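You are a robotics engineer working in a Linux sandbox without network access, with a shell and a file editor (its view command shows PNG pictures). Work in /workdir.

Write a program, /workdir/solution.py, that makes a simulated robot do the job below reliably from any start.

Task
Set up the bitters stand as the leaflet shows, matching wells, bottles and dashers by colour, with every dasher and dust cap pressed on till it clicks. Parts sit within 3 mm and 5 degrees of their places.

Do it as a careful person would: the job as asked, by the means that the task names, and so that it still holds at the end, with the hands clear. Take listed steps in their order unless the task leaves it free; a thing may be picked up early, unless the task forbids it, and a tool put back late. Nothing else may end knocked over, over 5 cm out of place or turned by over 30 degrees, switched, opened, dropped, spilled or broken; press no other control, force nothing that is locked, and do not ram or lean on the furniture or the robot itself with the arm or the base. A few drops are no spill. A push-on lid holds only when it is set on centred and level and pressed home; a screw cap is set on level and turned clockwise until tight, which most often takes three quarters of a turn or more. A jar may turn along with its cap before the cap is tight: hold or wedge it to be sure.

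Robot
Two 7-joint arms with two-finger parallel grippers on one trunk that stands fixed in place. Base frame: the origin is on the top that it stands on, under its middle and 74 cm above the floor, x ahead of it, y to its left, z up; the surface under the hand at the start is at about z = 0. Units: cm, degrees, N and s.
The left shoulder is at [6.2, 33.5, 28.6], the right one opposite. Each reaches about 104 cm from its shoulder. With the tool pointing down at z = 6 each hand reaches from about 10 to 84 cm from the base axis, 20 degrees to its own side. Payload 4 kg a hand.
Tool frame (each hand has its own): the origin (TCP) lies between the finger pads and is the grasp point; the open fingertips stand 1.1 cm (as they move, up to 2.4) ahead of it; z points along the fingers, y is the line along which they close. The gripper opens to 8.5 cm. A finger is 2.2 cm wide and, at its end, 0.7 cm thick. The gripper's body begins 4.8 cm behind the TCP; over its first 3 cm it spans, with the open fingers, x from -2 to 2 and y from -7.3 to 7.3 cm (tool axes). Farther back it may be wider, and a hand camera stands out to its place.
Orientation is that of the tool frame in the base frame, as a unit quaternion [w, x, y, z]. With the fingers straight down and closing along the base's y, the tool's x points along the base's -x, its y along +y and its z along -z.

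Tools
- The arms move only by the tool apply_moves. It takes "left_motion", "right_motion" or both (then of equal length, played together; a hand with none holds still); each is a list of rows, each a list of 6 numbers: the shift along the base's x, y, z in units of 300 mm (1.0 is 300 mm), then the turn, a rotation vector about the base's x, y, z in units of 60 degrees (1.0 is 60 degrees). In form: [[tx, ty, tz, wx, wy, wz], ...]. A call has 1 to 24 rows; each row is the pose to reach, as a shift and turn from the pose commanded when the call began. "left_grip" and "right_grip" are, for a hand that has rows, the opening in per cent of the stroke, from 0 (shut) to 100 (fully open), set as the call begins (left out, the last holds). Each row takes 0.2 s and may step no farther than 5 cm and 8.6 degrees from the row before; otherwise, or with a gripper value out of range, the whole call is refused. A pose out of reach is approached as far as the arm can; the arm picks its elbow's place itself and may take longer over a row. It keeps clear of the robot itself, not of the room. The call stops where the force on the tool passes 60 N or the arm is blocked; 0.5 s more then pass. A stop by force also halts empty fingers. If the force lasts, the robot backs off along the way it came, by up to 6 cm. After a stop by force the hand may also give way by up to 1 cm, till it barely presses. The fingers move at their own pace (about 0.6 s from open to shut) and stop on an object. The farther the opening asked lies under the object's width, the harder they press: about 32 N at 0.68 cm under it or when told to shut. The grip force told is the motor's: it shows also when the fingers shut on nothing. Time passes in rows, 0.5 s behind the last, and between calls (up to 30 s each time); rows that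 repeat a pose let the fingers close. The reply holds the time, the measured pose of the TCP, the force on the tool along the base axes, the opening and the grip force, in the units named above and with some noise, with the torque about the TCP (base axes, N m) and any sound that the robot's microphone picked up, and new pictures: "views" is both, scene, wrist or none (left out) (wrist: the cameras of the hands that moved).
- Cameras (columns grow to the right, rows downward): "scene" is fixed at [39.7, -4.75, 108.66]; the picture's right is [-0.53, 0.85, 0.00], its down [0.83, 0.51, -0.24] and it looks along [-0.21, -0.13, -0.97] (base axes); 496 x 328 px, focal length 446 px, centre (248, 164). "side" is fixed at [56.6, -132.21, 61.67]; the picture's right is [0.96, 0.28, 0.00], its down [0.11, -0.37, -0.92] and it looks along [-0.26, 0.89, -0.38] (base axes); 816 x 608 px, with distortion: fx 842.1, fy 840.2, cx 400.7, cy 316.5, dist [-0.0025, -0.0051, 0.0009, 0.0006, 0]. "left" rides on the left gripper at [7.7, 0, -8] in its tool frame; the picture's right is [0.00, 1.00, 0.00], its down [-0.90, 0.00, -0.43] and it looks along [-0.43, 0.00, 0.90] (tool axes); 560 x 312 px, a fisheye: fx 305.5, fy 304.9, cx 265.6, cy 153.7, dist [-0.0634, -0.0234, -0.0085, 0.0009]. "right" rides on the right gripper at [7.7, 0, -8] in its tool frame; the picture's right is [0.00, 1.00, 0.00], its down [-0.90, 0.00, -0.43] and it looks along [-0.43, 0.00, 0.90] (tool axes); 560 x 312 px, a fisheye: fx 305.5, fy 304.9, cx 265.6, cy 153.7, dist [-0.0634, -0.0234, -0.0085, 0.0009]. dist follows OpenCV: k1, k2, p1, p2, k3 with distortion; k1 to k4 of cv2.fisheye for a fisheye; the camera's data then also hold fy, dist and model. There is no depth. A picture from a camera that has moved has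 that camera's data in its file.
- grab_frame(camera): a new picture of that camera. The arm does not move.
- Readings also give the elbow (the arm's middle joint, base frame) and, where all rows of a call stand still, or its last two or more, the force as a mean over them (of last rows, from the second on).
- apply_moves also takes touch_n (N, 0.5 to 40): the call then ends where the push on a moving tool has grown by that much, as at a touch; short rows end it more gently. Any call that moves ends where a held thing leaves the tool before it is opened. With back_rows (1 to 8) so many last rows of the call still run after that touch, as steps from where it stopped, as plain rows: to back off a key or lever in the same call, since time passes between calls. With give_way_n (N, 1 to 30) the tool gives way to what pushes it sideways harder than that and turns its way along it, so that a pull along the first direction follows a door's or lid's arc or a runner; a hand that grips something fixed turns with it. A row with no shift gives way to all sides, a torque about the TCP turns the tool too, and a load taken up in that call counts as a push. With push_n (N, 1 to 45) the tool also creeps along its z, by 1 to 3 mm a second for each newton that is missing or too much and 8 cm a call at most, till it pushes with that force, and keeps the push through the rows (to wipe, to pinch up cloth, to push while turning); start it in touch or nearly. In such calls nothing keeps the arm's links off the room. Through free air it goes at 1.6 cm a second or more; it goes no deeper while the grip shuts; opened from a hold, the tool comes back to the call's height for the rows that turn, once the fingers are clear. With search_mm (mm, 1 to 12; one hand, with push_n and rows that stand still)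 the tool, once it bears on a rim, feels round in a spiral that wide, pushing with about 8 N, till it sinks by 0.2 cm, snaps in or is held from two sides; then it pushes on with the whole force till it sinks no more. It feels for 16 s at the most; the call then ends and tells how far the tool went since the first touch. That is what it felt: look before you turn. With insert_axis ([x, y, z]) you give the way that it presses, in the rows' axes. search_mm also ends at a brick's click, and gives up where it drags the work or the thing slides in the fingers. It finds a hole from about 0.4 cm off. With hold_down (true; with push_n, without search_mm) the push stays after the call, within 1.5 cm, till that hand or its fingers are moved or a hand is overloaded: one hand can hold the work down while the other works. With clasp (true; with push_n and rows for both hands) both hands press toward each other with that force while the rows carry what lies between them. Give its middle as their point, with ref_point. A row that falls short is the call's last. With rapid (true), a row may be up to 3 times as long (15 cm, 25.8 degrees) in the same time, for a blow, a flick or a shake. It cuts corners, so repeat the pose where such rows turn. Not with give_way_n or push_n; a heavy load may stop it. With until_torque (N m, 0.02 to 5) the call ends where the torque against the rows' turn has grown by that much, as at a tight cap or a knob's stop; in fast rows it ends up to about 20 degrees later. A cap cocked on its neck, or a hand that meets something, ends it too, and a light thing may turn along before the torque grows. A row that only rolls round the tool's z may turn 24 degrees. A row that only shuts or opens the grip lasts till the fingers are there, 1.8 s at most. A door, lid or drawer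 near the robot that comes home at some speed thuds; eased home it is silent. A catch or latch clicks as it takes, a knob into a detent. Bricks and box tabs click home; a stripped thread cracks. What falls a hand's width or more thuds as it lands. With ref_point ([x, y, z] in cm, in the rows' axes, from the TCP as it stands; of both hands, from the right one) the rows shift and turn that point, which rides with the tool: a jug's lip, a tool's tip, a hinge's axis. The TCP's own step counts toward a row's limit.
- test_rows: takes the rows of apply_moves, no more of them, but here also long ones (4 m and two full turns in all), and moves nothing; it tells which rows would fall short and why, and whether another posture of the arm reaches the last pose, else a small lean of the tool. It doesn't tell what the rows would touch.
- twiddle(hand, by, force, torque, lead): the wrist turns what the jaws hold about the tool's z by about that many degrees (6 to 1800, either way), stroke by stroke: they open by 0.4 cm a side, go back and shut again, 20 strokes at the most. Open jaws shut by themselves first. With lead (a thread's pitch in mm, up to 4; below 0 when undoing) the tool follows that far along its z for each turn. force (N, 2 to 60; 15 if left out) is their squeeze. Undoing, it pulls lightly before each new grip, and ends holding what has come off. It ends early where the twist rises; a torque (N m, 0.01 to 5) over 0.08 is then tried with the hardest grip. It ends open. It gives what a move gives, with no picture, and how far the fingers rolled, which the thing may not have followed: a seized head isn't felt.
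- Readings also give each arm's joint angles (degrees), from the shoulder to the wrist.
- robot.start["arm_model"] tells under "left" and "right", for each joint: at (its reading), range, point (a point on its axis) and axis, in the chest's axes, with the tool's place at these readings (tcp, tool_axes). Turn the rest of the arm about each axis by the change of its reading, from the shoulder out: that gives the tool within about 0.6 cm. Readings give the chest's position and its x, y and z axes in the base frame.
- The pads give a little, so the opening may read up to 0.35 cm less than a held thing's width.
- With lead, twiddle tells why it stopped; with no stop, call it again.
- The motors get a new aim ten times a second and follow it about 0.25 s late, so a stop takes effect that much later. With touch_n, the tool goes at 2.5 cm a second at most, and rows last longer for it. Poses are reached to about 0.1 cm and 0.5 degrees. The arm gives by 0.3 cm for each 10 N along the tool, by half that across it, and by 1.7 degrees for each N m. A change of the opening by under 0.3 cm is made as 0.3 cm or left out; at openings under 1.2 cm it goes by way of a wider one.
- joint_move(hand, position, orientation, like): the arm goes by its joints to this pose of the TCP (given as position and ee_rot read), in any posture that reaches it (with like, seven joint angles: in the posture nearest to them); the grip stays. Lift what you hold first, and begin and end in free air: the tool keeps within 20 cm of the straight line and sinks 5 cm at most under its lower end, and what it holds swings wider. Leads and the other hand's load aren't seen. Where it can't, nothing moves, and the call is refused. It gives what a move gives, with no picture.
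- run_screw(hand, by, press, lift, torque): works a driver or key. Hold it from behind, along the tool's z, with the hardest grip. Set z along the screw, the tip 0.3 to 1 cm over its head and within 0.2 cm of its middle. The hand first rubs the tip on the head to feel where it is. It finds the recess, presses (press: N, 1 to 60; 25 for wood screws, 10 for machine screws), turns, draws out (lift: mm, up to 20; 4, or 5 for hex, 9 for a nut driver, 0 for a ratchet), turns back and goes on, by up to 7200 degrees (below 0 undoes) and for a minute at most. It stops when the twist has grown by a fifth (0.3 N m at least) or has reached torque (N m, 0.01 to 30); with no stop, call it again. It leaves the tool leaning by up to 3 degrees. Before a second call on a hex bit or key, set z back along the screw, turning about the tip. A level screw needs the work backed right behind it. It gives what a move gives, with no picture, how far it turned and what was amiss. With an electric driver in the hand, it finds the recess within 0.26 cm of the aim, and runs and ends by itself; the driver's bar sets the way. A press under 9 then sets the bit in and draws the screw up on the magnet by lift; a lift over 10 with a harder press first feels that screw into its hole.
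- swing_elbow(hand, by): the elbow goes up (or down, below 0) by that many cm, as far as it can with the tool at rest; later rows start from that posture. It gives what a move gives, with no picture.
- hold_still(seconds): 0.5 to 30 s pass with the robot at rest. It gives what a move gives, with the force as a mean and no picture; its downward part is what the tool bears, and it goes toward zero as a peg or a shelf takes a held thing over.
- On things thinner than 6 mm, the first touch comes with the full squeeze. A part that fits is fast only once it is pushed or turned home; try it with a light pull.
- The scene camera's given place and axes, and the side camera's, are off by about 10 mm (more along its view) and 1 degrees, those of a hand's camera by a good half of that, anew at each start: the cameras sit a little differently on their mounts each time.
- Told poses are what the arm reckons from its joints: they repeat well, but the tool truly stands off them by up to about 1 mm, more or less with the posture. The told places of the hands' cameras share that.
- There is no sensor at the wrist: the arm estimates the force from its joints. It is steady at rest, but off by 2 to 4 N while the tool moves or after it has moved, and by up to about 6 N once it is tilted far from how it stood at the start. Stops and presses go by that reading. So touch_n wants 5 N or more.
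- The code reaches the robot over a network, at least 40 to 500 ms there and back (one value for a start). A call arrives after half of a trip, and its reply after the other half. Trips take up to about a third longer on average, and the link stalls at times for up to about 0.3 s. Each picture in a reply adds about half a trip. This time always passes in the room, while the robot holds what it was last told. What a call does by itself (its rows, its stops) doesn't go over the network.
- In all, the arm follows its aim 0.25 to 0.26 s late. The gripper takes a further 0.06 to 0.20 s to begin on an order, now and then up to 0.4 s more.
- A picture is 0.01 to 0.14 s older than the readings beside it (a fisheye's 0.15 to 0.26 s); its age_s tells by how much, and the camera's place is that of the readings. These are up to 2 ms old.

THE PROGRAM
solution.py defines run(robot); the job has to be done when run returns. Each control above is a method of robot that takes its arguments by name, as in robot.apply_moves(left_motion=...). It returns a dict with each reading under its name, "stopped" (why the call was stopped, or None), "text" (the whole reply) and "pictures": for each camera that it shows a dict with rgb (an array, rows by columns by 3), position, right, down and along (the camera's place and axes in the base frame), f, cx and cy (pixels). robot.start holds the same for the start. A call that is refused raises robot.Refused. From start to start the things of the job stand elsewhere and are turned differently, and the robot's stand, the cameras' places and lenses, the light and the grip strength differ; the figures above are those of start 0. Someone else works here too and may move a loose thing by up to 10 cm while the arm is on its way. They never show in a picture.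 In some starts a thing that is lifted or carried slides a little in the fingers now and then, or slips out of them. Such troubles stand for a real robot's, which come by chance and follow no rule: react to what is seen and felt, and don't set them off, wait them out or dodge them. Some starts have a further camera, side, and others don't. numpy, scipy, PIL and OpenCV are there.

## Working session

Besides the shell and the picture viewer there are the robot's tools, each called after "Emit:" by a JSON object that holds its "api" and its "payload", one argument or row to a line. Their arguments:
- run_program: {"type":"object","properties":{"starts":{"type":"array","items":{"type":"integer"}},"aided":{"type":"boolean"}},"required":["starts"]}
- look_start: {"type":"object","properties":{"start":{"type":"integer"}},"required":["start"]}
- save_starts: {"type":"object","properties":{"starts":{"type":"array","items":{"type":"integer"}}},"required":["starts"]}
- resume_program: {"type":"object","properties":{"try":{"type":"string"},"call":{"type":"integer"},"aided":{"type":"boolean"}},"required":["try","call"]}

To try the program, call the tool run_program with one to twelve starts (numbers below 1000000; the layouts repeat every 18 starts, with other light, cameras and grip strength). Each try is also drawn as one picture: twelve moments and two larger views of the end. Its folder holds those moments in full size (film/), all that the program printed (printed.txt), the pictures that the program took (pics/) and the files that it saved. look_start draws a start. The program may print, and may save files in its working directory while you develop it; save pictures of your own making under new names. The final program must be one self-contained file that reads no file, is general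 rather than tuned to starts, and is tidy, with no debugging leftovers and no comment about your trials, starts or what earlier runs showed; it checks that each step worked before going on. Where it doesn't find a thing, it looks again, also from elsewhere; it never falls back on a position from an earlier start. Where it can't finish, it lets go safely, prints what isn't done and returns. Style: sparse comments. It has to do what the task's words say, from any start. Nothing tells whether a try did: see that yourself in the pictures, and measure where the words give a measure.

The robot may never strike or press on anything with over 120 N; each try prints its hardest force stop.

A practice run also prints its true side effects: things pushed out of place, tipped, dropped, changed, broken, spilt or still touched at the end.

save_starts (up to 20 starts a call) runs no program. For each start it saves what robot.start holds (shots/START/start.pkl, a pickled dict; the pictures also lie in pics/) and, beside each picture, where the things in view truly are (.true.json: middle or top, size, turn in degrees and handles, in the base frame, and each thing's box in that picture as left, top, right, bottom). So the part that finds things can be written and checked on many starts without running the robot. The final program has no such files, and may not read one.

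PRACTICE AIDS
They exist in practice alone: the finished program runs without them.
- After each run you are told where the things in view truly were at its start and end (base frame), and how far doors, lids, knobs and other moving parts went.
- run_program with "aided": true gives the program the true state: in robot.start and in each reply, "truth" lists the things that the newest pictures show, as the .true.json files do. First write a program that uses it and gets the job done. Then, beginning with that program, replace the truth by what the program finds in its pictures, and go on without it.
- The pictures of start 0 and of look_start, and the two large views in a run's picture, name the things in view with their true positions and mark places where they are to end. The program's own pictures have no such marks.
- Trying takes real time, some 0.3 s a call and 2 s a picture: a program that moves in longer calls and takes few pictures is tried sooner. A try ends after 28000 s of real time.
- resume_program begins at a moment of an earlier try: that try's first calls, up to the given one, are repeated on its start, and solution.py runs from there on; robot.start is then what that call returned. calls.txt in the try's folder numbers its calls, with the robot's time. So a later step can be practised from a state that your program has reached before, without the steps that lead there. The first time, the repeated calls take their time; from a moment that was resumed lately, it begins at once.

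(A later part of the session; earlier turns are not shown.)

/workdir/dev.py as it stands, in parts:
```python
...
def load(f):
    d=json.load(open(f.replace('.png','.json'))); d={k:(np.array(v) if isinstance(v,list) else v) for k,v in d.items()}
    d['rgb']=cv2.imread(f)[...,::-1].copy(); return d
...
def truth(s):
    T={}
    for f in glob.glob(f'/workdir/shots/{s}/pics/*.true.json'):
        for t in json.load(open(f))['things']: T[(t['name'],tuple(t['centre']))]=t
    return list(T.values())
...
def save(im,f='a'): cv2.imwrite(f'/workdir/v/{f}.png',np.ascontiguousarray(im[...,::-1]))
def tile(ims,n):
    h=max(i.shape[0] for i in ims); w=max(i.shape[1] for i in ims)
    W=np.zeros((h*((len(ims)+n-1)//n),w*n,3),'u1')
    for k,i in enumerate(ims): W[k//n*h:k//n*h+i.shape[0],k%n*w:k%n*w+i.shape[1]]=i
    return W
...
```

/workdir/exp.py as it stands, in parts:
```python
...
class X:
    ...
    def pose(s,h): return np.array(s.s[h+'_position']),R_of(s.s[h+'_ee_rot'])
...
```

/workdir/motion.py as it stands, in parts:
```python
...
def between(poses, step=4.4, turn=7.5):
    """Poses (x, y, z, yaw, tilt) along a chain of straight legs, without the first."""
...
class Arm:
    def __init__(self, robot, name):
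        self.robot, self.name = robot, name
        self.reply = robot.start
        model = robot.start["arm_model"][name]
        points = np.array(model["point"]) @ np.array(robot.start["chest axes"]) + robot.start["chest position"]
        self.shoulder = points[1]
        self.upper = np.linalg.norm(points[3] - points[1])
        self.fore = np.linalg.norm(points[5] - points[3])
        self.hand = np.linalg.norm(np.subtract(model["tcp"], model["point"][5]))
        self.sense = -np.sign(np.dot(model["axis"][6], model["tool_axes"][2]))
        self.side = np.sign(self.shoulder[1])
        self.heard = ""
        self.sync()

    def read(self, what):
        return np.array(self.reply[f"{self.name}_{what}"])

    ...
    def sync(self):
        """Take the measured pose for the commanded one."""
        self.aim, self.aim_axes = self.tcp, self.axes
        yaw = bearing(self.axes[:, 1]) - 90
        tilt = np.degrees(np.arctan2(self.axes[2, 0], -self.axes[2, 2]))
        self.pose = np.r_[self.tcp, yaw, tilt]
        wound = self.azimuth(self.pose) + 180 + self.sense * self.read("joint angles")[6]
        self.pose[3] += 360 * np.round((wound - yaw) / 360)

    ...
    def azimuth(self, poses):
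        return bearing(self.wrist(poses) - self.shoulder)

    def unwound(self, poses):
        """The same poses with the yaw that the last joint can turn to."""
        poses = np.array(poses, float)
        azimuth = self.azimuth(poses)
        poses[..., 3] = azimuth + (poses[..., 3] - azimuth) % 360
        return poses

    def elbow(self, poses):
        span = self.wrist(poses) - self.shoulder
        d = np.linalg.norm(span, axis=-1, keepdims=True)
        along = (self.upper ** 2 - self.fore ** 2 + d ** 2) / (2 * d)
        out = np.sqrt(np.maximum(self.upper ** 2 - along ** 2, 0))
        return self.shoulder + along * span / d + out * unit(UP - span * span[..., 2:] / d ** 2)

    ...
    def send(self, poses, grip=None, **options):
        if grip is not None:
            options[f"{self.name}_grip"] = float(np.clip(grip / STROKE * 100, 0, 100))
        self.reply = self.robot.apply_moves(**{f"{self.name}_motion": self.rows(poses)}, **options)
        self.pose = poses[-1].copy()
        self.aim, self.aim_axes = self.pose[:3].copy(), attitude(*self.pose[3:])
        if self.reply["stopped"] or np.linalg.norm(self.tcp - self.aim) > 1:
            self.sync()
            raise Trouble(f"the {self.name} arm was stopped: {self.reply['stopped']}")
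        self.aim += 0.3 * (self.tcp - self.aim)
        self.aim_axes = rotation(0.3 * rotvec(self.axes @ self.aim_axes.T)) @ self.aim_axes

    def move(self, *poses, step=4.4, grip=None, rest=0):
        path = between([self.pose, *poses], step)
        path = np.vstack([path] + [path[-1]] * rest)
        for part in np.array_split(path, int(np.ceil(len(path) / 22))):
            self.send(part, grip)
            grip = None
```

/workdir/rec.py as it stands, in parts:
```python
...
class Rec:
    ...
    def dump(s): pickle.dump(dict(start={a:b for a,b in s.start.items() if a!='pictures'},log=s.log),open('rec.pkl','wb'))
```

View /workdir/v/a.png

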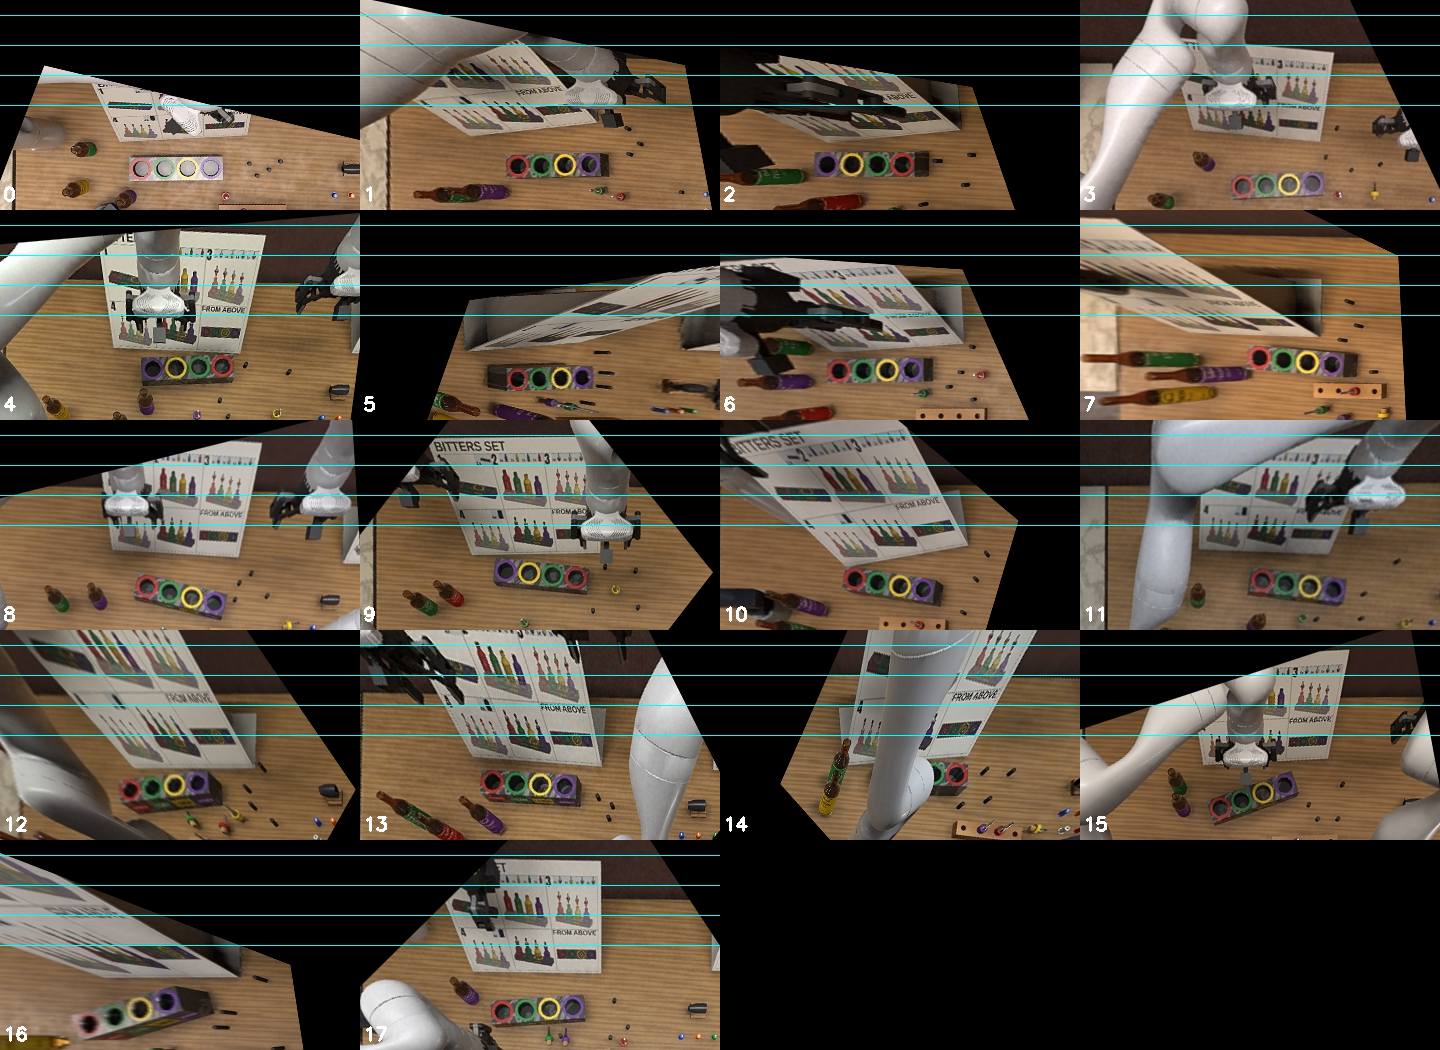

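```bash
cd /workdir
cat > solution.py <<'E'
import sys, pickle, time; sys.path.insert(0,'/workdir')
from motion import *
np.set_printoptions(precision=1,suppress=True,linewidth=200)
def run(robot):
    arms={n:Arm(robot,n) for n in ('left','right')}
    def show(a,tag): print(tag,a.name[0],a.pose.round(0),a.read('joint angles'),(a.read('elbow')-a.elbow(a.pose)).round(0),a.reply['t'],'%.1f'%(time.time()-t0))
    t0=time.time()
    for a in arms.values():
        show(a,'start'); a.move(np.r_[a.pose[:2],37,a.pose[3:]]); show(a,'up')
    def roll(a,rel,step):
        p=a.pose.copy(); p[3]=a.azimuth(p)+rel
        a.send(between([a.pose,p],turn=step)); show(a,'roll%d'%step)
    def swing(a):
        a.reply=robot.swing_elbow(hand=a.name,by=20); show(a,'swing'); print('   ',a.reply['text'].split('\n')[-1][:150],a.reply['stopped'],(a.tcp-a.pose[:3])*10)
    for a in arms.values():
        roll(a,180,20); swing(a); roll(a,45,20); swing(a); roll(a,315,20); swing(a); roll(a,180,8); swing(a)
E
```

```text
(no output)
```

Emit:
{"api": "run_program", "payload": {
  "starts": [9],
  "aided": true
}}

```text
start 9: the program ran to its end; ended at 46 s after 18 calls; force stops 0; side effects: none; picture: runs/011_start9/film.png
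truly, at the start (base frame, cm): bitters stand middle [42.2, 11.5, 2.1], turned 85.0 degrees; red bitters bottle middle [35.0, 39.2, 6.8], turned -104.0 degrees; green bitters bottle middle [32.2, 47.8, 6.8], turned 88.0 degrees; yellow bitters bottle middle [19.4, 51.0, 6.8], turned -134.0 degrees; purple bitters bottle middle [20.2, 21.3, 6.8], turned -5.0 degrees; red dasher middle [11.8, -2.7, 3.0], turned -1.0 degrees; dust cap middle [31.8, -4.9, 1.1], turned 161.0 degrees; green dasher middle [27.3, 17.2, 3.0], turned -117.0 degrees; dust cap middle [32.8, -19.7, 1.1], turned 58.0 degrees; yellow dasher middle [38.2, -12.3, 3.0], turned -106.0 degrees; dust cap middle [46.1, -8.9, 1.1], turned -153.0 degrees; purple dasher middle [20.4, 5.4, 3.0], turned -123.0 degrees; dust cap middle [45.0, -18.9, 1.1], turned 32.0 degrees; leaflet middle [60.1, 13.9, 13.3], turned -89.0 degrees; drying block middle [22.3, -12.0, 1.0], turned -90.0 degrees
truly, at the end (base frame, cm): bitters stand middle [42.2, 11.5, 2.1], turned 85.0 degrees; red bitters bottle middle [35.0, 39.2, 6.8], turned -104.0 degrees; green bitters bottle middle [32.2, 47.8, 6.8], turned 88.0 degrees; yellow bitters bottle middle [19.4, 51.0, 6.8], turned -134.0 degrees; purple bitters bottle middle [20.2, 21.3, 6.8], turned -5.0 degrees; red dasher middle [11.8, -2.7, 3.0], turned -1.0 degrees; dust cap middle [31.8, -4.9, 1.1], turned 161.0 degrees; green dasher middle [27.3, 17.2, 3.0], turned -117.0 degrees; dust cap middle [32.8, -19.7, 1.1], turned 58.0 degrees; yellow dasher middle [38.2, -12.3, 3.0], turned -106.0 degrees; dust cap middle [46.1, -8.9, 1.1], turned -153.0 degrees; purple dasher middle [20.4, 5.4, 3.0], turned -123.0 degrees; dust cap middle [45.0, -18.9, 1.1], turned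 32.0 degrees; leaflet middle [60.1, 13.9, 13.3], turned -89.0 degrees; drying block middle [22.3, -12.0, 1.0], turned -90.0 degrees
2   3.5  78.7 137.6] [ 1. -2. -0.] 0.0 0.6
up r [ 37.  -8.  37. 360.   0.] [ 25.8  11.8 -16.4  82.1   3.3  86.6 137.9] [ 1. -2. -0.] 2.1 1.1
roll20 l [ 50.  31.  37. 177.  -0.] [ 43.6  26.3  69.3  75.7 -24.5  94.3  24.1] [  2. -12.  -3.] 5.3 2.5
swing l [ 50.  31.  37. 177.  -0.] [20.6 17.7 27.4 75.1 -8.1 89.4  8.4] [ 0. -4. -0.] 7.6 3.5
    chest axes: [[1.0, 0.0, 0.0], [0.0, 1.0, 0.0], [0.0, 0.0, 1.0]] None [ 0.2 -0.5  0.2]
roll20 l [50. 31. 37. 42. -0.] [-36.7  28.8 -66.7  73.8  26.5  93.  112.5] [ 3. 13. -3.] 10.2 4.6
swing l [50. 31. 37. 42. -0.] [-21.8  20.3 -36.   74.1  12.   89.  125.1] [ 1.  6. -1.] 12.1 5.2
    chest axes: [[1.0, 0.0, 0.0], [0.0, 1.0, 0.0], [0.0, 0.0, 1.0]] None [ 0.2  0.4 -0.3]
roll20 l [ 50.  31.  37. 312.  -0.] [  45.8   26.7   72.9   77.1  -25.9   93.8 -109.4] [  2. -13.  -3.] 17.0 7.4
swing l [ 50.  31.  37. 312.  -0.] [  27.8   18.3   38.3   76.2  -11.5   89.  -123.2] [ 0. -6. -0.] 19.0 8.3
    chest axes: [[1.0, 0.0, 0.0], [0.0, 1.0, 0.0], [0.0, 0.0, 1.0]] None [ 0.1  0.1 -0.2]
roll8 l [ 50.  31.  37. 178.  -0.] [10.6 17.3 12.6 74.4 -3.6 89.2  4.1] [ 0. -2.  0.] 23.1 10.6
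swing l [ 50.  31.  37. 178.  -0.] [10.7 17.2 12.6 74.5 -3.6 89.1  3.9] [ 0. -2.  0.] 24.0 11.0
    chest axes: [[1.0, 0.0, 0.0], [0.0, 1.0, 0.0], [0.0, 0.0, 1.0]] None [ 0.6 -0.1  0.3]
roll20 r [ 37.  -8.  37. 220.   0.] [ 91.8  20.6  77.   84.4 -20.2  90.5  23.6] [-6. 11. -2.] 26.8 12.6
swing r [ 37.  -8.  37. 220.   0.] [ 80.   14.   54.5  84.  -11.5  87.6  13.8] [-4.  6. -1.] 28.5 13.4
    chest axes: [[1.0, 0.0, 0.0], [0.0, 1.0, 0.0], [0.0, 0.0, 1.0]] None [0.3 0.  0.1]
roll20 r [37. -8. 37. 85.  0.] [  94.5   29.8   92.7   84.1  -29.7   96.3 -100.4] [-7. 17. -5.] 31.2 14.9
swing r [37. -8. 37. 85.  0.] [  78.5   13.8   52.1   83.8  -10.5   87.7 -122. ] [-4.  5. -1.] 33.4 16.0
    chest axes: [[1.0, 0.0, 0.0], [0.0, 1.0, 0.0], [0.0, 0.0, 1.0]] None [ 0.4 -0.6  0.1]
roll20 r [ 37.  -8.  37. 355.   0.] [-10.3  30.6 -83.6  80.9  30.2  94.5 105.4] [ 14. -10.  -5.] 38.2 18.5
swing r [ 37.  -8.  37. 355.   0.] [ 16.1  13.2 -29.4  81.7   6.3  86.9 129.4] [ 3. -3. -0.] 40.9 19.5
    chest axes: [[1.0, 0.0, 0.0], [0.0, 1.0, 0.0], [0.0, 0.0, 1.0]] None [-0.3  0.2 -0.3]
roll8 r [ 37.  -8.  37. 220.   0.] [ 29.8  11.6 -11.5  82.2   2.4  86.5  -1.8] [ 1. -1. -0.] 44.9 21.8
swing r [ 37.  -8.  37. 220.   0.] [ 29.7  11.6 -11.6  82.2   2.4  86.5  -1.6] [ 1. -1. -0.] 45.9 22.2
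    chest axes: [[1.0, 0.0, 0.0], [0.0, 1.0, 0.0], [0.0, 0.0, 1.0]] None [ 0.1  0.  -0.4]
```

```bash
cd /workdir && python3 - <<'E'
from dev import *
for s in (17,12,3):
    for t in truth(s):
        if 'dasher' in t['name'] or 'block' in t['name']: print(s,{k:v for k,v in t.items() if k!='box'})
print(json.load(open('runs/008_start17/pics/008_right.json')))
st=pickle.load(open('shots/0/start.pkl','rb')); print(st.keys(), st['pictures']['left'].keys())
E
cat runs/004_start9/calls.txt | head -30 | cut -c1-220
```

```text
17 {'name': 'red dasher', 'centre': [74.9, -4.7, 3.0], 'size': [2.7, 2.7, 5.9], 'yaw': -14.0, 'tilt': 0, 'foot_top_z': [0.0, 5.9]}
17 {'name': 'green dasher', 'centre': [50.5, -2.6, 1.3], 'size': [2.7, 2.7, 5.9], 'yaw': 2.0, 'tilt': 90, 'foot_top_z': [-0.3, 2.9]}
17 {'name': 'yellow dasher', 'centre': [68.5, -9.2, 3.6], 'size': [2.7, 2.7, 5.9], 'yaw': -173.0, 'tilt': 0, 'foot_top_z': [0.6, 6.5]}
17 {'name': 'purple dasher', 'centre': [56.0, -2.9, 1.3], 'size': [2.7, 2.7, 5.9], 'yaw': -1.0, 'tilt': 90, 'foot_top_z': [-0.3, 2.9]}
17 {'name': 'drying block', 'centre': [59.9, -10.2, 1.0], 'size': [21.8, 4.8, 2.0], 'yaw': 7.0, 'tilt': 0, 'foot_top_z': [0.0, 2.0]}
12 {'name': 'red dasher', 'centre': [26.3, -32.8, 1.4], 'size': [2.7, 2.7, 5.9], 'yaw': -92.0, 'tilt': 90, 'foot_top_z': [-0.5, 3.3]}
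12 {'name': 'green dasher', 'centre': [28.1, -21.2, 1.4], 'size': [2.7, 2.7, 5.9], 'yaw': -60.0, 'tilt': 90, 'foot_top_z': [-0.4, 3.1]}
12 {'name': 'yellow dasher', 'centre': [28.7, -37.6, 3.0], 'size': [2.7, 2.7, 5.9], 'yaw': 50.0, 'tilt': 0, 'foot_top_z': [0.0, 5.9]}
12 {'name': 'purple dasher', 'centre': [18.6, -29.4, 3.6], 'size': [2.7, 2.7, 5.9], 'yaw': 86.0, 'tilt': 0, 'foot_top_z': [0.6, 6.5]}
12 {'name': 'drying block', 'centre': [18.3, -32.3, 1.0], 'size': [21.8, 4.8, 2.0], 'yaw': -94.0, 'tilt': 0, 'foot_top_z': [0.0, 2.0]}
3 {'name': 'red dasher', 'centre': [29.1, -22.8, 3.0], 'size': [2.7, 2.7, 5.9], 'yaw': -155.0, 'tilt': 0, 'foot_top_z': [0.0, 5.9]}
3 {'name': 'green dasher', 'centre': [21.3, -9.8, 3.0], 'size': [2.7, 2.7, 5.9], 'yaw': 75.0, 'tilt': 0, 'foot_top_z': [0.0, 5.9]}
3 {'name': 'yellow dasher', 'centre': [30.4, -34.9, 1.3], 'size': [2.7, 2.7, 5.9], 'yaw': -91.0, 'tilt': 90, 'foot_top_z': [-0.3, 2.9]}
3 {'name': 'purple dasher', 'centre': [16.1, -18.4, 3.0], 'size': [2.7, 2.7, 5.9], 'yaw': 147.0, 'tilt': 0, 'foot_top_z': [0.0, 5.9]}
3 {'name': 'drying block', 'centre': [22.3, -27.0, 1.0], 'size': [21.8, 4.8, 2.0], 'yaw': -90.0, 'tilt': 0, 'foot_top_z': [0.0, 2.0]}
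{'position': [46.0, -14.34, 43.98], 'right': [1.0, -0.0014, -0.002], 'down': [-0.0003, -0.9031, 0.4294], 'along': [-0.0024, -0.4294, -0.9031], 'f': 305.5, 'cx': 265.6, 'cy': 153.7, 'fy': 304.9, 'dist': [-0.0634, -0.0234, -0.0085, 0.0009], 'model': 'fisheye', 'age_s': 0.201}
dict_keys(['stopped', 'text', 't', 'left_position', 'left_ee_rot', 'left_contact_force', 'left_wrist_torque', 'left_opening', 'left_gripper_force', 'left_joint angles', 'left_elbow', 'right_position', 'right_ee_rot', 'right_contact_force', 'right_wrist_torque', 'right_opening', 'right_gripper_force', 'right_joint angles', 'right_elbow', 'chest position', 'chest axes', 'pictures', 'arm_model']) dict_keys(['position', 'right', 'down', 'along', 'f', 'cx', 'cy', 'fy', 'dist', 'model', 'age_s', 'rgb'])
1 3.0 s apply_moves
2 4.9 s apply_moves
3 6.1 s apply_moves
4 7.7 s apply_moves
5 8.8 s apply_moves
6 8.9 s grab_frame
7 10.9 s apply_moves
8 11.9 s apply_moves
9 12.0 s grab_frame
10 15.2 s apply_moves
11 15.3 s grab_frame
12 17.0 s apply_moves
13 18.8 s apply_moves
14 18.9 s grab_frame
15 21.9 s apply_moves
16 23.5 s apply_moves
17 24.7 s apply_moves
18 26.3 s apply_moves
19 28.7 s apply_moves
20 28.9 s grab_frame
21 31.3 s apply_moves
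22 32.8 s apply_moves
23 33.0 s grab_frame
24 34.6 s apply_moves
25 35.5 s apply_moves
26 36.3 s apply_moves
27 38.7 s apply_moves
28 38.8 s grab_frame
29 40.5 s apply_moves
30 40.6 s grab_frame
```

```bash
cd /workdir && python3 - <<'E'
from dev import *
fs=sorted(glob.glob('runs/008_start17/pics/0[0-9][0-9]_[lr]*.png'))[2:]
ims=[cv2.imread(f)[...,::-1] for f in fs]
save(tile([ims[i] for i in (0,1,2,5,6,7,10,12,16)],3))
E
```

```text
(no output)
```

View /workdir/v/a.png

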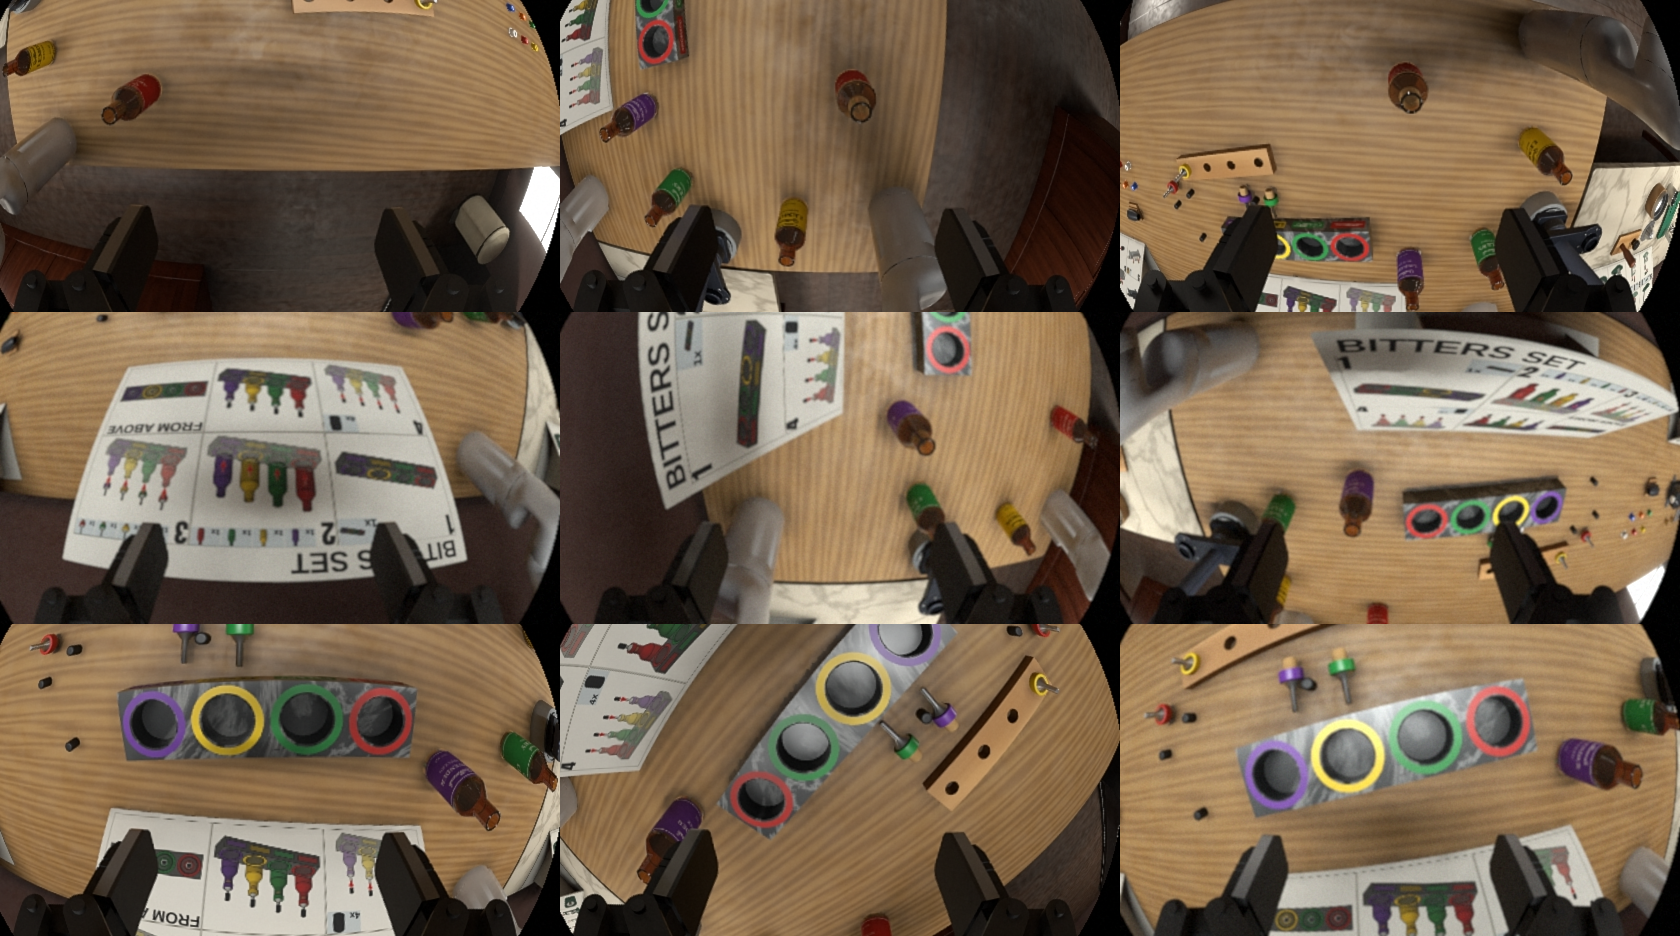

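```bash
mkdir -p /workdir/src && cd /workdir && cat > src/10_base.py <<'E'
"""Sets up the bitters stand: bottles into their wells, then the dashers, then the dust caps.

Lengths are in cm, angles in degrees. A pose of the tool is (x, y, z, yaw, tilt).
"""
import itertools
from dataclasses import dataclass, field, replace

import cv2
import numpy as np
from scipy import ndimage, optimize
from scipy.spatial.transform import Rotation

UP = np.array([0.0, 0.0, 1.0])
STROKE = 8.5
COLOURS = ("red", "green", "yellow", "purple")
WELLS = np.array([-11.1, -3.7, 3.7, 11.1])
STAND = np.array([29.6, 7.4, 4.2])
BLOCK = np.array([21.8, 4.8, 2.0])
HOLES = np.array([-8.7, -2.9, 2.9, 8.7])
LEAFLET = np.array([42.0, 19.3, 26.5])


class Trouble(Exception):
    """A step did not work."""


@dataclass(frozen=True)
class Kind:
    name: str
    balls: tuple  # (height, radius) of balls that enclose it
    radius: float  # of its widest piece
    hold: float  # height at which the pads take it
    depth: float  # how far that place lies ahead of the TCP
    width: float  # what the opening reads there
    seat: float  # height of its foot when it is home
    entry: float  # how far it sinks from the rim to the seat
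    play: float  # how far off centre it still goes in


BOTTLE = Kind("bottle", ((2, 2.6), (4, 2.6), (6, 2.6), (7.6, 2.6), (9.6, 1.9), (11.2, 1.4), (12.6, 1.5)),
              radius=2.35, hold=12.5, depth=1.1, width=2.37, seat=1.2, entry=3.0, play=0.15)
DASHER = Kind("dasher", ((0.7, 0.95), (1.95, 1.45), (3.5, 0.6), (4.5, 0.55), (5.5, 0.55)),
              radius=1.35, hold=1.95, depth=1.7, width=2.62, seat=13.3, entry=1.4, play=0.1)
CAP = Kind("dust cap", ((0.55, 0.8), (1.55, 0.8)),
           radius=0.64, hold=1.5, depth=1.8, width=1.28, seat=17.8, entry=1.4, play=0.07)


@dataclass(eq=False)
class Part:
    kind: Kind
    colour: str
    foot: np.ndarray
    axis: np.ndarray = field(default_factory=UP.copy)

    def __str__(self):
        return f"{self.colour} {self.kind.name}"

    @property
    def upright(self):
        return self.axis[2] > 0.9

    def at(self, height):
        return self.foot + np.multiply.outer(height, self.axis)

    def balls(self):
        heights, radii = np.transpose(self.kind.balls)
        return np.c_[self.at(heights), radii]


def length(v):
    return np.linalg.norm(v, axis=-1)


def unit(v):
    return v / np.maximum(length(v), 1e-9)[..., None]


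def dot(a, b):
    return np.sum(a * b, -1)


def heading(deg):
    a = np.radians(deg)
    return np.stack([np.cos(a), np.sin(a), 0 * a], -1)


def bearing(v):
    return np.degrees(np.arctan2(v[..., 1], v[..., 0]))


def angle_about(axis, a, b):
    return np.degrees(np.arctan2(dot(np.cross(a, b), axis), dot(a, b)))


def grid(*ranges):
    return np.stack(np.meshgrid(*ranges, indexing="ij"), -1).reshape(-1, len(ranges)).astype(float)


def placed(place, points):
    """Points given in the frame of a place (x, y, yaw), in the base frame; many places give many sets."""
    place, points = np.asarray(place, float)[..., None, :], np.asarray(points, float)
    along = heading(place[..., 2])
    return (place * [1, 1, 0] + points[:, :1] * along + points[:, 1:2] * np.cross(UP, along)
            + points[:, 2:] * UP)


def attitude(poses):
    """Tool axes as columns. The camera looks along the yaw; a positive tilt raises its side."""
    h, tilt = heading(poses[..., 3]), np.radians(poses[..., 4:])
    c, s = np.cos(tilt), np.sin(tilt)
    return np.stack([s * UP - c * h, np.cross(UP, h), -s * h - c * UP], -1)


def shifted(pose, by):
    return pose + np.r_[by, 0, 0]


def rotvec(matrix):
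    return Rotation.from_matrix(matrix).as_rotvec(degrees=True)


def rotation(vec):
    return Rotation.from_rotvec(vec, degrees=True).as_matrix()


def between(poses, step, turn=6.0):
    """Poses along a chain of straight legs, without the first, eased in and out."""
    poses = np.array(poses, float)
    legs = np.diff(poses, axis=0)
    rows = np.r_[0, np.cumsum(np.maximum(length(legs[:, :3]) / step, length(legs[:, 3:]) / turn) + 1e-6)]
    count = int(np.ceil(rows[-1])) + (2 if rows[-1] > 2 else 0)
    ramp = np.minimum(np.arange(1, count + 1), np.arange(count, 0, -1))
    marks = np.cumsum(np.minimum(ramp, 3))
    return np.stack([np.interp(marks / marks[-1] * rows[-1], rows, p) for p in poses.T], -1)
E
cat > src/20_arm.py <<'E'
class Arm:
    """One arm, kept in its elbow-up posture."""

    def __init__(self, robot, name):
        self.robot, self.name = robot, name
        self.reply = start = robot.start
        model = start["arm_model"][name]
        points = np.array(model["point"]) @ np.array(start["chest axes"]) + start["chest position"]
        self.shoulder = points[1]
        self.upper = length(points[3] - points[1])
        self.fore = length(points[5] - points[3])
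        self.hand = length(np.subtract(model["tcp"], model["point"][5]))
        self.sense = -np.sign(np.dot(model["axis"][6], model["tool_axes"][2]))
        self.mount = np.zeros(6)  # how the camera sits off its told place
        self.load = None  # the part in the fingers, in the tool frame
        self.sync()

    def read(self, what):
        return np.array(self.reply[f"{self.name}_{what}"])

    @property
    def tcp(self):
        return self.read("position")

    @property
    def axes(self):
        return Rotation.from_quat(np.roll(self.read("ee_rot"), -1)).as_matrix()

    @property
    def opening(self):
        return float(self.read("opening"))

    def carried(self):
        return replace(self.load, foot=self.tcp + self.axes @ self.load.foot, axis=self.axes @ self.load.axis)

    def sync(self):
        """Take the measured pose for the commanded one."""
        self.aim, self.aim_axes = self.tcp, self.axes
        yaw = bearing(self.axes[:, 1]) - 90
        self.pose = np.r_[self.tcp, yaw, np.degrees(np.arctan2(self.axes[2, 0], -self.axes[2, 2]))]
        wound = self.azimuth(self.pose) + 180 + self.sense * self.read("joint angles")[6]
        self.pose[3] += 360 * np.round((wound - yaw) / 360)

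    def wrist(self, poses):
        return poses[..., :3] - self.hand * attitude(poses)[..., 2]

    def azimuth(self, poses):
        return bearing(self.wrist(poses) - self.shoulder)

    def unwound(self, poses):
        """The same poses with the yaw that the last joint can turn to."""
        poses = np.array(poses, float)
        azimuth = self.azimuth(poses)
        poses[..., 3] = azimuth + (poses[..., 3] - azimuth) % 360
        return poses

    def elbow(self, poses):
        span = self.wrist(poses) - self.shoulder
        d = length(span)[..., None]
        along = (self.upper ** 2 - self.fore ** 2 + d ** 2) / (2 * d)
        out = np.sqrt(np.maximum(self.upper ** 2 - along ** 2, 0))
        return self.shoulder + along * span / d + out * unit(UP - span * span[..., 2:] / d ** 2)

    def slack(self, poses):
        """How far inside its range the arm is at each pose, in degrees or the like."""
        wrist, axes = self.wrist(poses), attitude(poses)
        span, fore = wrist - self.shoulder, unit(wrist - self.elbow(poses))
        hinge = unit(np.cross(fore, axes[..., 2]))
        bend = angle_about(hinge, fore, axes[..., 2])
        swivel = angle_about(fore, unit(np.cross(UP, span)), hinge)
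        twist = angle_about(axes[..., 2], -hinge, axes[..., 1])
        return np.min([3 * (length(span) - 26), 4 * (self.upper + self.fore - 2 - length(span)),
                       3 * (length(span[..., :2]) - 17), 150 - abs(bearing(span)),
                       bend - 18, 113 - bend, 75 - abs(swivel), 160 - abs(twist)], 0)

    def rows(self, poses):
        turns = rotvec(attitude(poses) @ self.aim_axes.T)
        return {f"{self.name}_motion": np.c_[(poses[:, :3] - self.aim) / 30, turns / 60].tolist()}

    def can_follow(self, path):
        marks = np.linspace(0, len(path) - 1, min(len(path), 24)).round().astype(int)
        try:
            return "fall short" not in self.robot.test_rows(**self.rows(path[marks]))["text"]
        except self.robot.Refused:
            return True

    def send(self, poses, grip=None, pressing=False, **options):
        """Run one call; tells whether it came to its end without a touch."""
        if grip is not None:
            options[f"{self.name}_grip"] = float(np.clip(grip / STROKE * 100, 0, 100))
        self.reply = self.robot.apply_moves(**self.rows(poses), **options)
        stopped = self.reply["stopped"]
        if stopped and "as much as was asked" in stopped:
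            self.pose = poses[np.argmin(abs(poses[:, 2] - self.tcp[2]))].copy()
            self.pose[2] = self.tcp[2]
            self.aim, self.aim_axes = self.pose[:3] - 0.025 * self.push() * UP, attitude(self.pose)
            return False
        self.pose = poses[-1].copy()
        self.aim, self.aim_axes = self.pose[:3].copy(), attitude(self.pose)
        miss, twist = self.tcp - self.aim, rotvec(self.axes @ self.aim_axes.T)
        if stopped or not pressing and (length(miss) > 0.8 or length(twist) > 2.5):
            self.sync()
            raise Trouble(f"the {self.name} arm did not get there: {stopped}")
        if not pressing:
            self.aim += 0.3 * miss
            self.aim_axes = rotation(0.3 * twist) @ self.aim_axes
        return True

    def push(self):
        return float(self.read("contact_force")[2])

    def follow(self, path, grip=None, **options):
        for rows in np.array_split(path, int(np.ceil(len(path) / 24))):
            if not self.send(rows, grip, **options):
                return False
            grip = None
        return True

    def move(self, pose, step=3.0, **options):
        return self.follow(between([self.pose, pose], step), **options)

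    def grip(self, opening, **options):
        self.send(np.array([self.pose] * 3), grip=opening, **options)
E
cat > src/40_room.py <<'E'
def hand_boxes(opening):
    """Boxes (low and high corner, tool frame) round the half of the hand that lies at y > 0."""
    half, tip = opening / 2, np.interp(opening, [3, 6, STROKE], [2.4, 1.95, 1.1])
    return np.array([
        [[-1.1, half, tip - 1.5], [1.1, half + 0.9, tip]],
        [[-1.1, half, tip - 3.7], [1.1, half + 1.5, tip - 1.5]],
        [[-2.0, half, tip - 6.0], [2.0, half + 3.2, tip - 3.7]],
        [[-2.0, 0.0, -10.0], [2.0, 6.4 + 0.1 * opening, -3.8]],
        [[-5.6, 0.0, -13.0], [10.0, 2.5, -7.5]],
        [[-3.6, 0.0, -20.0], [3.6, 3.8, -7.5]],
        [[-4.5, 0.0, -17.5], [8.6, 4.7, -14.0]],
        [[-4.5, 0.0, -35.0], [4.5, 4.5, -20.0]]])


def chain(a, b, radius):
    points = np.linspace(a, b, int(length(np.subtract(b, a)) / radius) + 2)
    return np.c_[points, np.full(len(points), radius)]


def slab(place, size, radius=0.9):
    """Balls along the top and the sides of a box."""
    inner = size - [1.3, 1.3, 0.65]
    spread = [np.linspace(-s / 2, s / 2, int(s / 1.2) + 2) for s in inner[:2]]
    points = grid(*spread, np.arange(inner[2], 0.5, -1.4))
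    points = points[(points[:, 2] == inner[2]) | (abs(points[:, :2]) == inner[:2] / 2).any(1)]
    return np.c_[placed(place, points), np.full(len(points), radius)]


def leaflet_face(across, up):
    """Points of the leaflet's page in its own frame; up runs from 0 at its foot to 1."""
    across, up = grid(across, up).T
    return np.c_[across, up * 13.5 - LEAFLET[1] / 2, up * LEAFLET[2]]


MAST = np.vstack([chain([0, 0, 2], [0, 0, 4.5], 5.2), chain([3.5, 0, 12], [-30, 0, 86], 2.6),
                  slab([-1.8, 0, 0], np.array([18.6, 5.6, 3.0])) + [0, 0, 8.2, 0]])


class Room:
    """What is known of the table, and how near the arms come to it."""

    def __init__(self, arms):
        self.arms = arms
        self.stand = self.block = self.leaflet = None
        self.wall = None  # its normal, pointing into it, and its distance
        self.clutter = np.zeros((0, 4))
        self.bare = np.zeros((0, 3))
        self.parts = []

    def well(self, colour):
        return placed(self.stand, [[WELLS[COLOURS.index(colour)], 0, 0]])[0]

    def fixtures(self):
        balls = [MAST, self.clutter]
        if self.stand is not None:
            balls.append(slab(self.stand, STAND))
        if self.block is not None:
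            balls.append(slab(self.block, BLOCK))
        if self.leaflet is not None:
            page = placed(self.leaflet, leaflet_face(np.linspace(-20.5, 20.5, 22), np.linspace(0.02, 0.98, 16)))
            balls.append(np.c_[page, np.full(len(page), 1.3)])
        return np.vstack(balls)

    def body(self, arm):
        """Balls round the parts of an arm that stand out from its column."""
        wrist, elbow = arm.wrist(arm.pose), arm.read("elbow")
        boxes = hand_boxes(STROKE)[3:5]
        ends = arm.tcp + np.array([[0, boxes[0, 1, 1] - 2, -5], [0, 2 - boxes[0, 1, 1], -5], [6, 0, -12]]) @ arm.axes.T
        return np.vstack([chain(arm.shoulder, elbow, 6.0), chain(elbow, wrist, 5.5), chain(wrist, arm.tcp, 5.5),
                          np.c_[ends, [4.5, 4.5, 6]]])

    def obstacles(self, arm, skip=(), other_arm=True):
        balls = [self.fixtures()] + [p.balls() for p in self.parts if p not in skip]
        for each in self.arms:
            balls.append(chain(each.shoulder * [1, 1, 0], each.shoulder, 5.4))
            if each is not arm and other_arm:
                balls.append(self.body(each) + [0, 0, 0, 1.5])
        return np.vstack(balls)

    def gaps(self, arm, poses, balls, opening, load=None, table=True):
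        """For each pose, the least distance (up to 4) of the hand, its load and the arm from things."""
        axes, boxes = attitude(poses), hand_boxes(opening)
        local = (balls[:, :3] - poses[:, None, :3]) @ axes
        local[..., 1] = abs(local[..., 1])
        span = balls[:, 3] + 4
        near = ((local > boxes[:, 0].min(0) - span[:, None]) & (local < boxes[:, 1].max(0) + span[:, None])).all(-1)
        p, b = np.nonzero(near)
        out = np.maximum(np.maximum(boxes[:, 0] - local[p, b, None], local[p, b, None] - boxes[:, 1]), 0)
        gaps = np.full(len(poses), 4.0)
        np.minimum.at(gaps, p, length(out).min(-1) - balls[b, 3])

        if load is not None:
            for ball in load.balls():
                centre = poses[:, :3] + axes @ ball[:3]
                gaps = np.minimum(gaps, (length(balls[:, :3] - centre[:, None]) - balls[:, 3]).min(1) - ball[3])

        corners = np.array([[b[i, 0], s * b[1, 1], b[j, 2]] for b in boxes for i in (0, 1) for j in (0, 1)
                            for s in (-1, 1)])
        corners = poses[:, None, :3] + corners @ axes.transpose(0, 2, 1)
        if table:
            gaps = np.minimum(gaps, corners[..., 2].min(1) * 2)

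        elbow, wrist = arm.elbow(poses), arm.wrist(poses)
        tall = balls[(balls[:, 2] > 15) & (length(balls[:, :2] - arm.shoulder[:2]) > 0.1)]
        for a, b in ((arm.shoulder + 0 * elbow, elbow), (elbow, wrist)):
            link, to = (b - a)[:, None], tall[:, :3] - a[:, None]
            part = np.clip(dot(to, link) / dot(link, link), 0, 1)[..., None]
            gaps = np.minimum(gaps, (length(to - part * link) - tall[:, 3]).min(1) - 6.5)
        if self.wall is not None:
            normal, distance = self.wall
            farthest = np.max([(corners @ normal).max(1), elbow @ normal + 8, wrist @ normal + 5], 0)
            gaps = np.minimum(gaps, distance - farthest)
        return gaps

    def elbow_room(self, arm, poses):
        return np.inf if self.wall is None else self.wall[1] - (arm.elbow(poses) @ self.wall[0]).max()

    def lifted(self, arm, pose, height):
        """The pose raised to a height, and drawn in or out as far as the arm's reach needs it."""
        pose = np.r_[pose[:2], max(height, pose[2]), pose[3:]]
        outward = heading(arm.azimuth(pose))
        tries = np.array([shifted(pose, d * outward) for d in sorted(range(-24, 13, 2), key=abs)])
        return tries[np.argmax(arm.slack(tries) > 0)]

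    def routes(self, arm, goal, floor):
        """Ways to a goal, the lowest and plainest first, each as (rise, crossing, descent)."""
        start = arm.pose
        low = max(floor, min(start[2], goal[2]))
        heights = sorted({low, max(low, start[2]), max(low, goal[2]), *np.arange(np.ceil(low) + 1.5, 46, 2.5)})
        for swerve, height in itertools.product((None, 0, 1, 2), heights):
            a, b = self.lifted(arm, start, height), self.lifted(arm, goal, height)
            if swerve is None:
                yield [start, a], [a, b], [b, goal]
                yield [start, a], self.arc(arm, a, b), [b, goal]
            elif swerve == 0:
                for corner in (np.r_[a[:3], b[3:]], np.r_[b[:3], a[3:]]):
                    yield [start, a], [a, corner, b], [b, goal]
            else:
                for middle in self.arc(arm, a, b, bulge=(-12, 12)[swerve - 1]),:
                    yield [start, a], middle, [b, goal]

    @staticmethod
    def arc(arm, a, b, bulge=0):
        """From one pose to another with the wrist swinging round the shoulder."""
        t = np.linspace(0, 1, 13)
        poses = a + t[:, None] * (b - a)
        ends = arm.wrist(np.array([a, b])) - arm.shoulder
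        azimuth, radius, height = (np.interp(t, [0, 1], v) for v in (bearing(ends), length(ends[:, :2]), ends[:, 2]))
        radius = radius + bulge * np.sin(np.pi * t)
        wrist = arm.shoulder + radius[:, None] * heading(azimuth) + height[:, None] * UP
        poses[:, :3] = wrist + arm.hand * attitude(poses)[..., 2]
        return poses

    def route(self, arm, goal, opening, floor=0.0, skip=()):
        """Legs to a goal that keep clear of everything."""
        balls = self.obstacles(arm, skip)
        ends = np.array([arm.pose, goal])
        gaps, slack = self.gaps(arm, ends, balls, opening, arm.load, table=False), min(arm.slack(ends).min(), 0)
        for wanted in (2.0, 0.8):
            for legs in self.routes(arm, goal, floor):
                paths = [between(leg, 1.5) for leg in legs]
                if arm.slack(np.vstack(paths)).min() < slack - 5:
                    continue
                away = length(paths[1][:, None, :3] - ends[:, :3])
                needs = (min(gaps[0], 0.4) - 0.15, np.minimum((gaps - 0.15 + 0.25 * away).min(1), wanted),
                         min(gaps[1], 0.4) - 0.15)
                if all((self.gaps(arm, paths[i], balls, opening, arm.load, table=False) >= needs[i]).all()
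                       for i in (1, 0, 2)) and arm.can_follow(np.vstack(paths)):
                    return legs
        raise Trouble(f"no free way for the {arm.name} arm")
E
cat > build.py <<'E'
import glob,sys,re
dev='final' not in sys.argv
out=[]
for f in sorted(glob.glob('/workdir/src/*.py')):
    if not dev and 'dev' in f.split('/')[-1]: continue
    t=open(f).read()
    if not dev: t=''.join(l for l in t.splitlines(True) if not l.rstrip().endswith('# dev'))
    out.append(t.strip('\n'))
open('/workdir/solution.py','w').write('\n\n\n'.join(out)+'\n')
E
cat > src/90_dev.py <<'E'
import pickle, time
np.set_printoptions(precision=1, suppress=True, linewidth=200)
def run(robot):
    arms = [Arm(robot, n) for n in ("left", "right")]
    room = Room(arms); T = {}
    def look(a):
        r = robot.grab_frame(camera=a.name)
        for t in r.get("truth", []): T[t["name"], tuple(t["centre"])] = t
    for t in robot.start["truth"]: T[t["name"], tuple(t["centre"])] = t
    drift = []
    def go(a, p, turn=6.0):
        t0 = time.time(); legs = room.route(a, p, STROKE, floor=19); dt = time.time() - t0
        if dt > 1: print("slow plan", dt, p)
        for leg in legs:
            if abs(np.subtract(leg[0], leg[-1])).max() > 0.02:
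                a.follow(between(leg, 4.4, turn if room.elbow_room(a, np.array(leg)) > 22 else 3.0)); drift.append(length(a.read("elbow") - a.elbow(a.pose)))
    for a in arms: a.move(np.r_[a.pose[:2], 37, a.pose[3:]])
    for a in arms:
        az = a.azimuth(a.pose); rels = [45, 135, 225, 315]
        if a.pose[3] - az > 180: rels = rels[::-1]
        for r in rels:
            a.follow(between([a.pose, np.r_[a.pose[:3], az + r, 0]], 4, 5)); look(a); drift.append(length(a.read("elbow") - a.elbow(a.pose)))
    print(np.array(drift).round()); drift.clear()
    by = lambda n: [t for t in T.values() if t["name"] == n][0]
    S, L = by("bitters stand"), by("leaflet")
    room.stand = np.r_[S["centre"][:2], S["yaw"]]; room.leaflet = np.r_[L["centre"][:2], L["yaw"]]
    n = heading(np.round(L["yaw"] / 45) * 45 + 90); room.wall = (n, n @ L["centre"] + (11 if abs(L["yaw"]) > 20 else 14))
    for t in T.values():
        if "bottle" in t["name"]: room.parts.append(Part(BOTTLE, "x", np.array(t["centre"]) * [1, 1, 0]))
    def park(a):
        side = np.sign(a.shoulder[1])
        c = np.array([np.r_[a.shoulder[:2] + r * heading(az * side)[:2], z, az * side + 180, 0] for az in range(90, -50, -10) for r in (38, 26) for z in (40, 48)])
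        ok = (a.slack(c) > 0) & (room.gaps(a, c, room.obstacles(a), STROKE) > 3)
        go(a, c[np.argmax(ok)]); print("park", a.name, a.pose)
    for a, b in (arms[::-1], arms):
        park(b); side = np.sign(a.shoulder[1])
        views = [(30, 21 * side, 36, 180 * side, 0), (30, 26 * side, 36, 270 * side, 0), (25, 8 * side, 30, 120 * side, 0), (52, 20 * side, 36, 200 * side, 0)]
        c = np.r_[room.stand[:2], 0]; az = bearing(c - a.shoulder)
        views += [np.r_[c[:2], z, az + r, 0] for r, z in ((40, 24), (110, 17), (180, 24), (250, 17), (320, 24))]
        for v in views:
            v = a.unwound(v)
            if a.slack(v) < 0 or room.gaps(a, v[None], room.obstacles(a), STROKE)[0] < 1.5: print("skip", a.name, v); continue
            try: go(a, v); look(a)
            except Trouble as e: print(e, v)
        print(np.array(drift).round()); drift.clear()
    pickle.dump(list(T.values()), open("truth.pkl", "wb"))
E
python3 build.py && python3 -c "
import solution"
```

```text
(no output)
```

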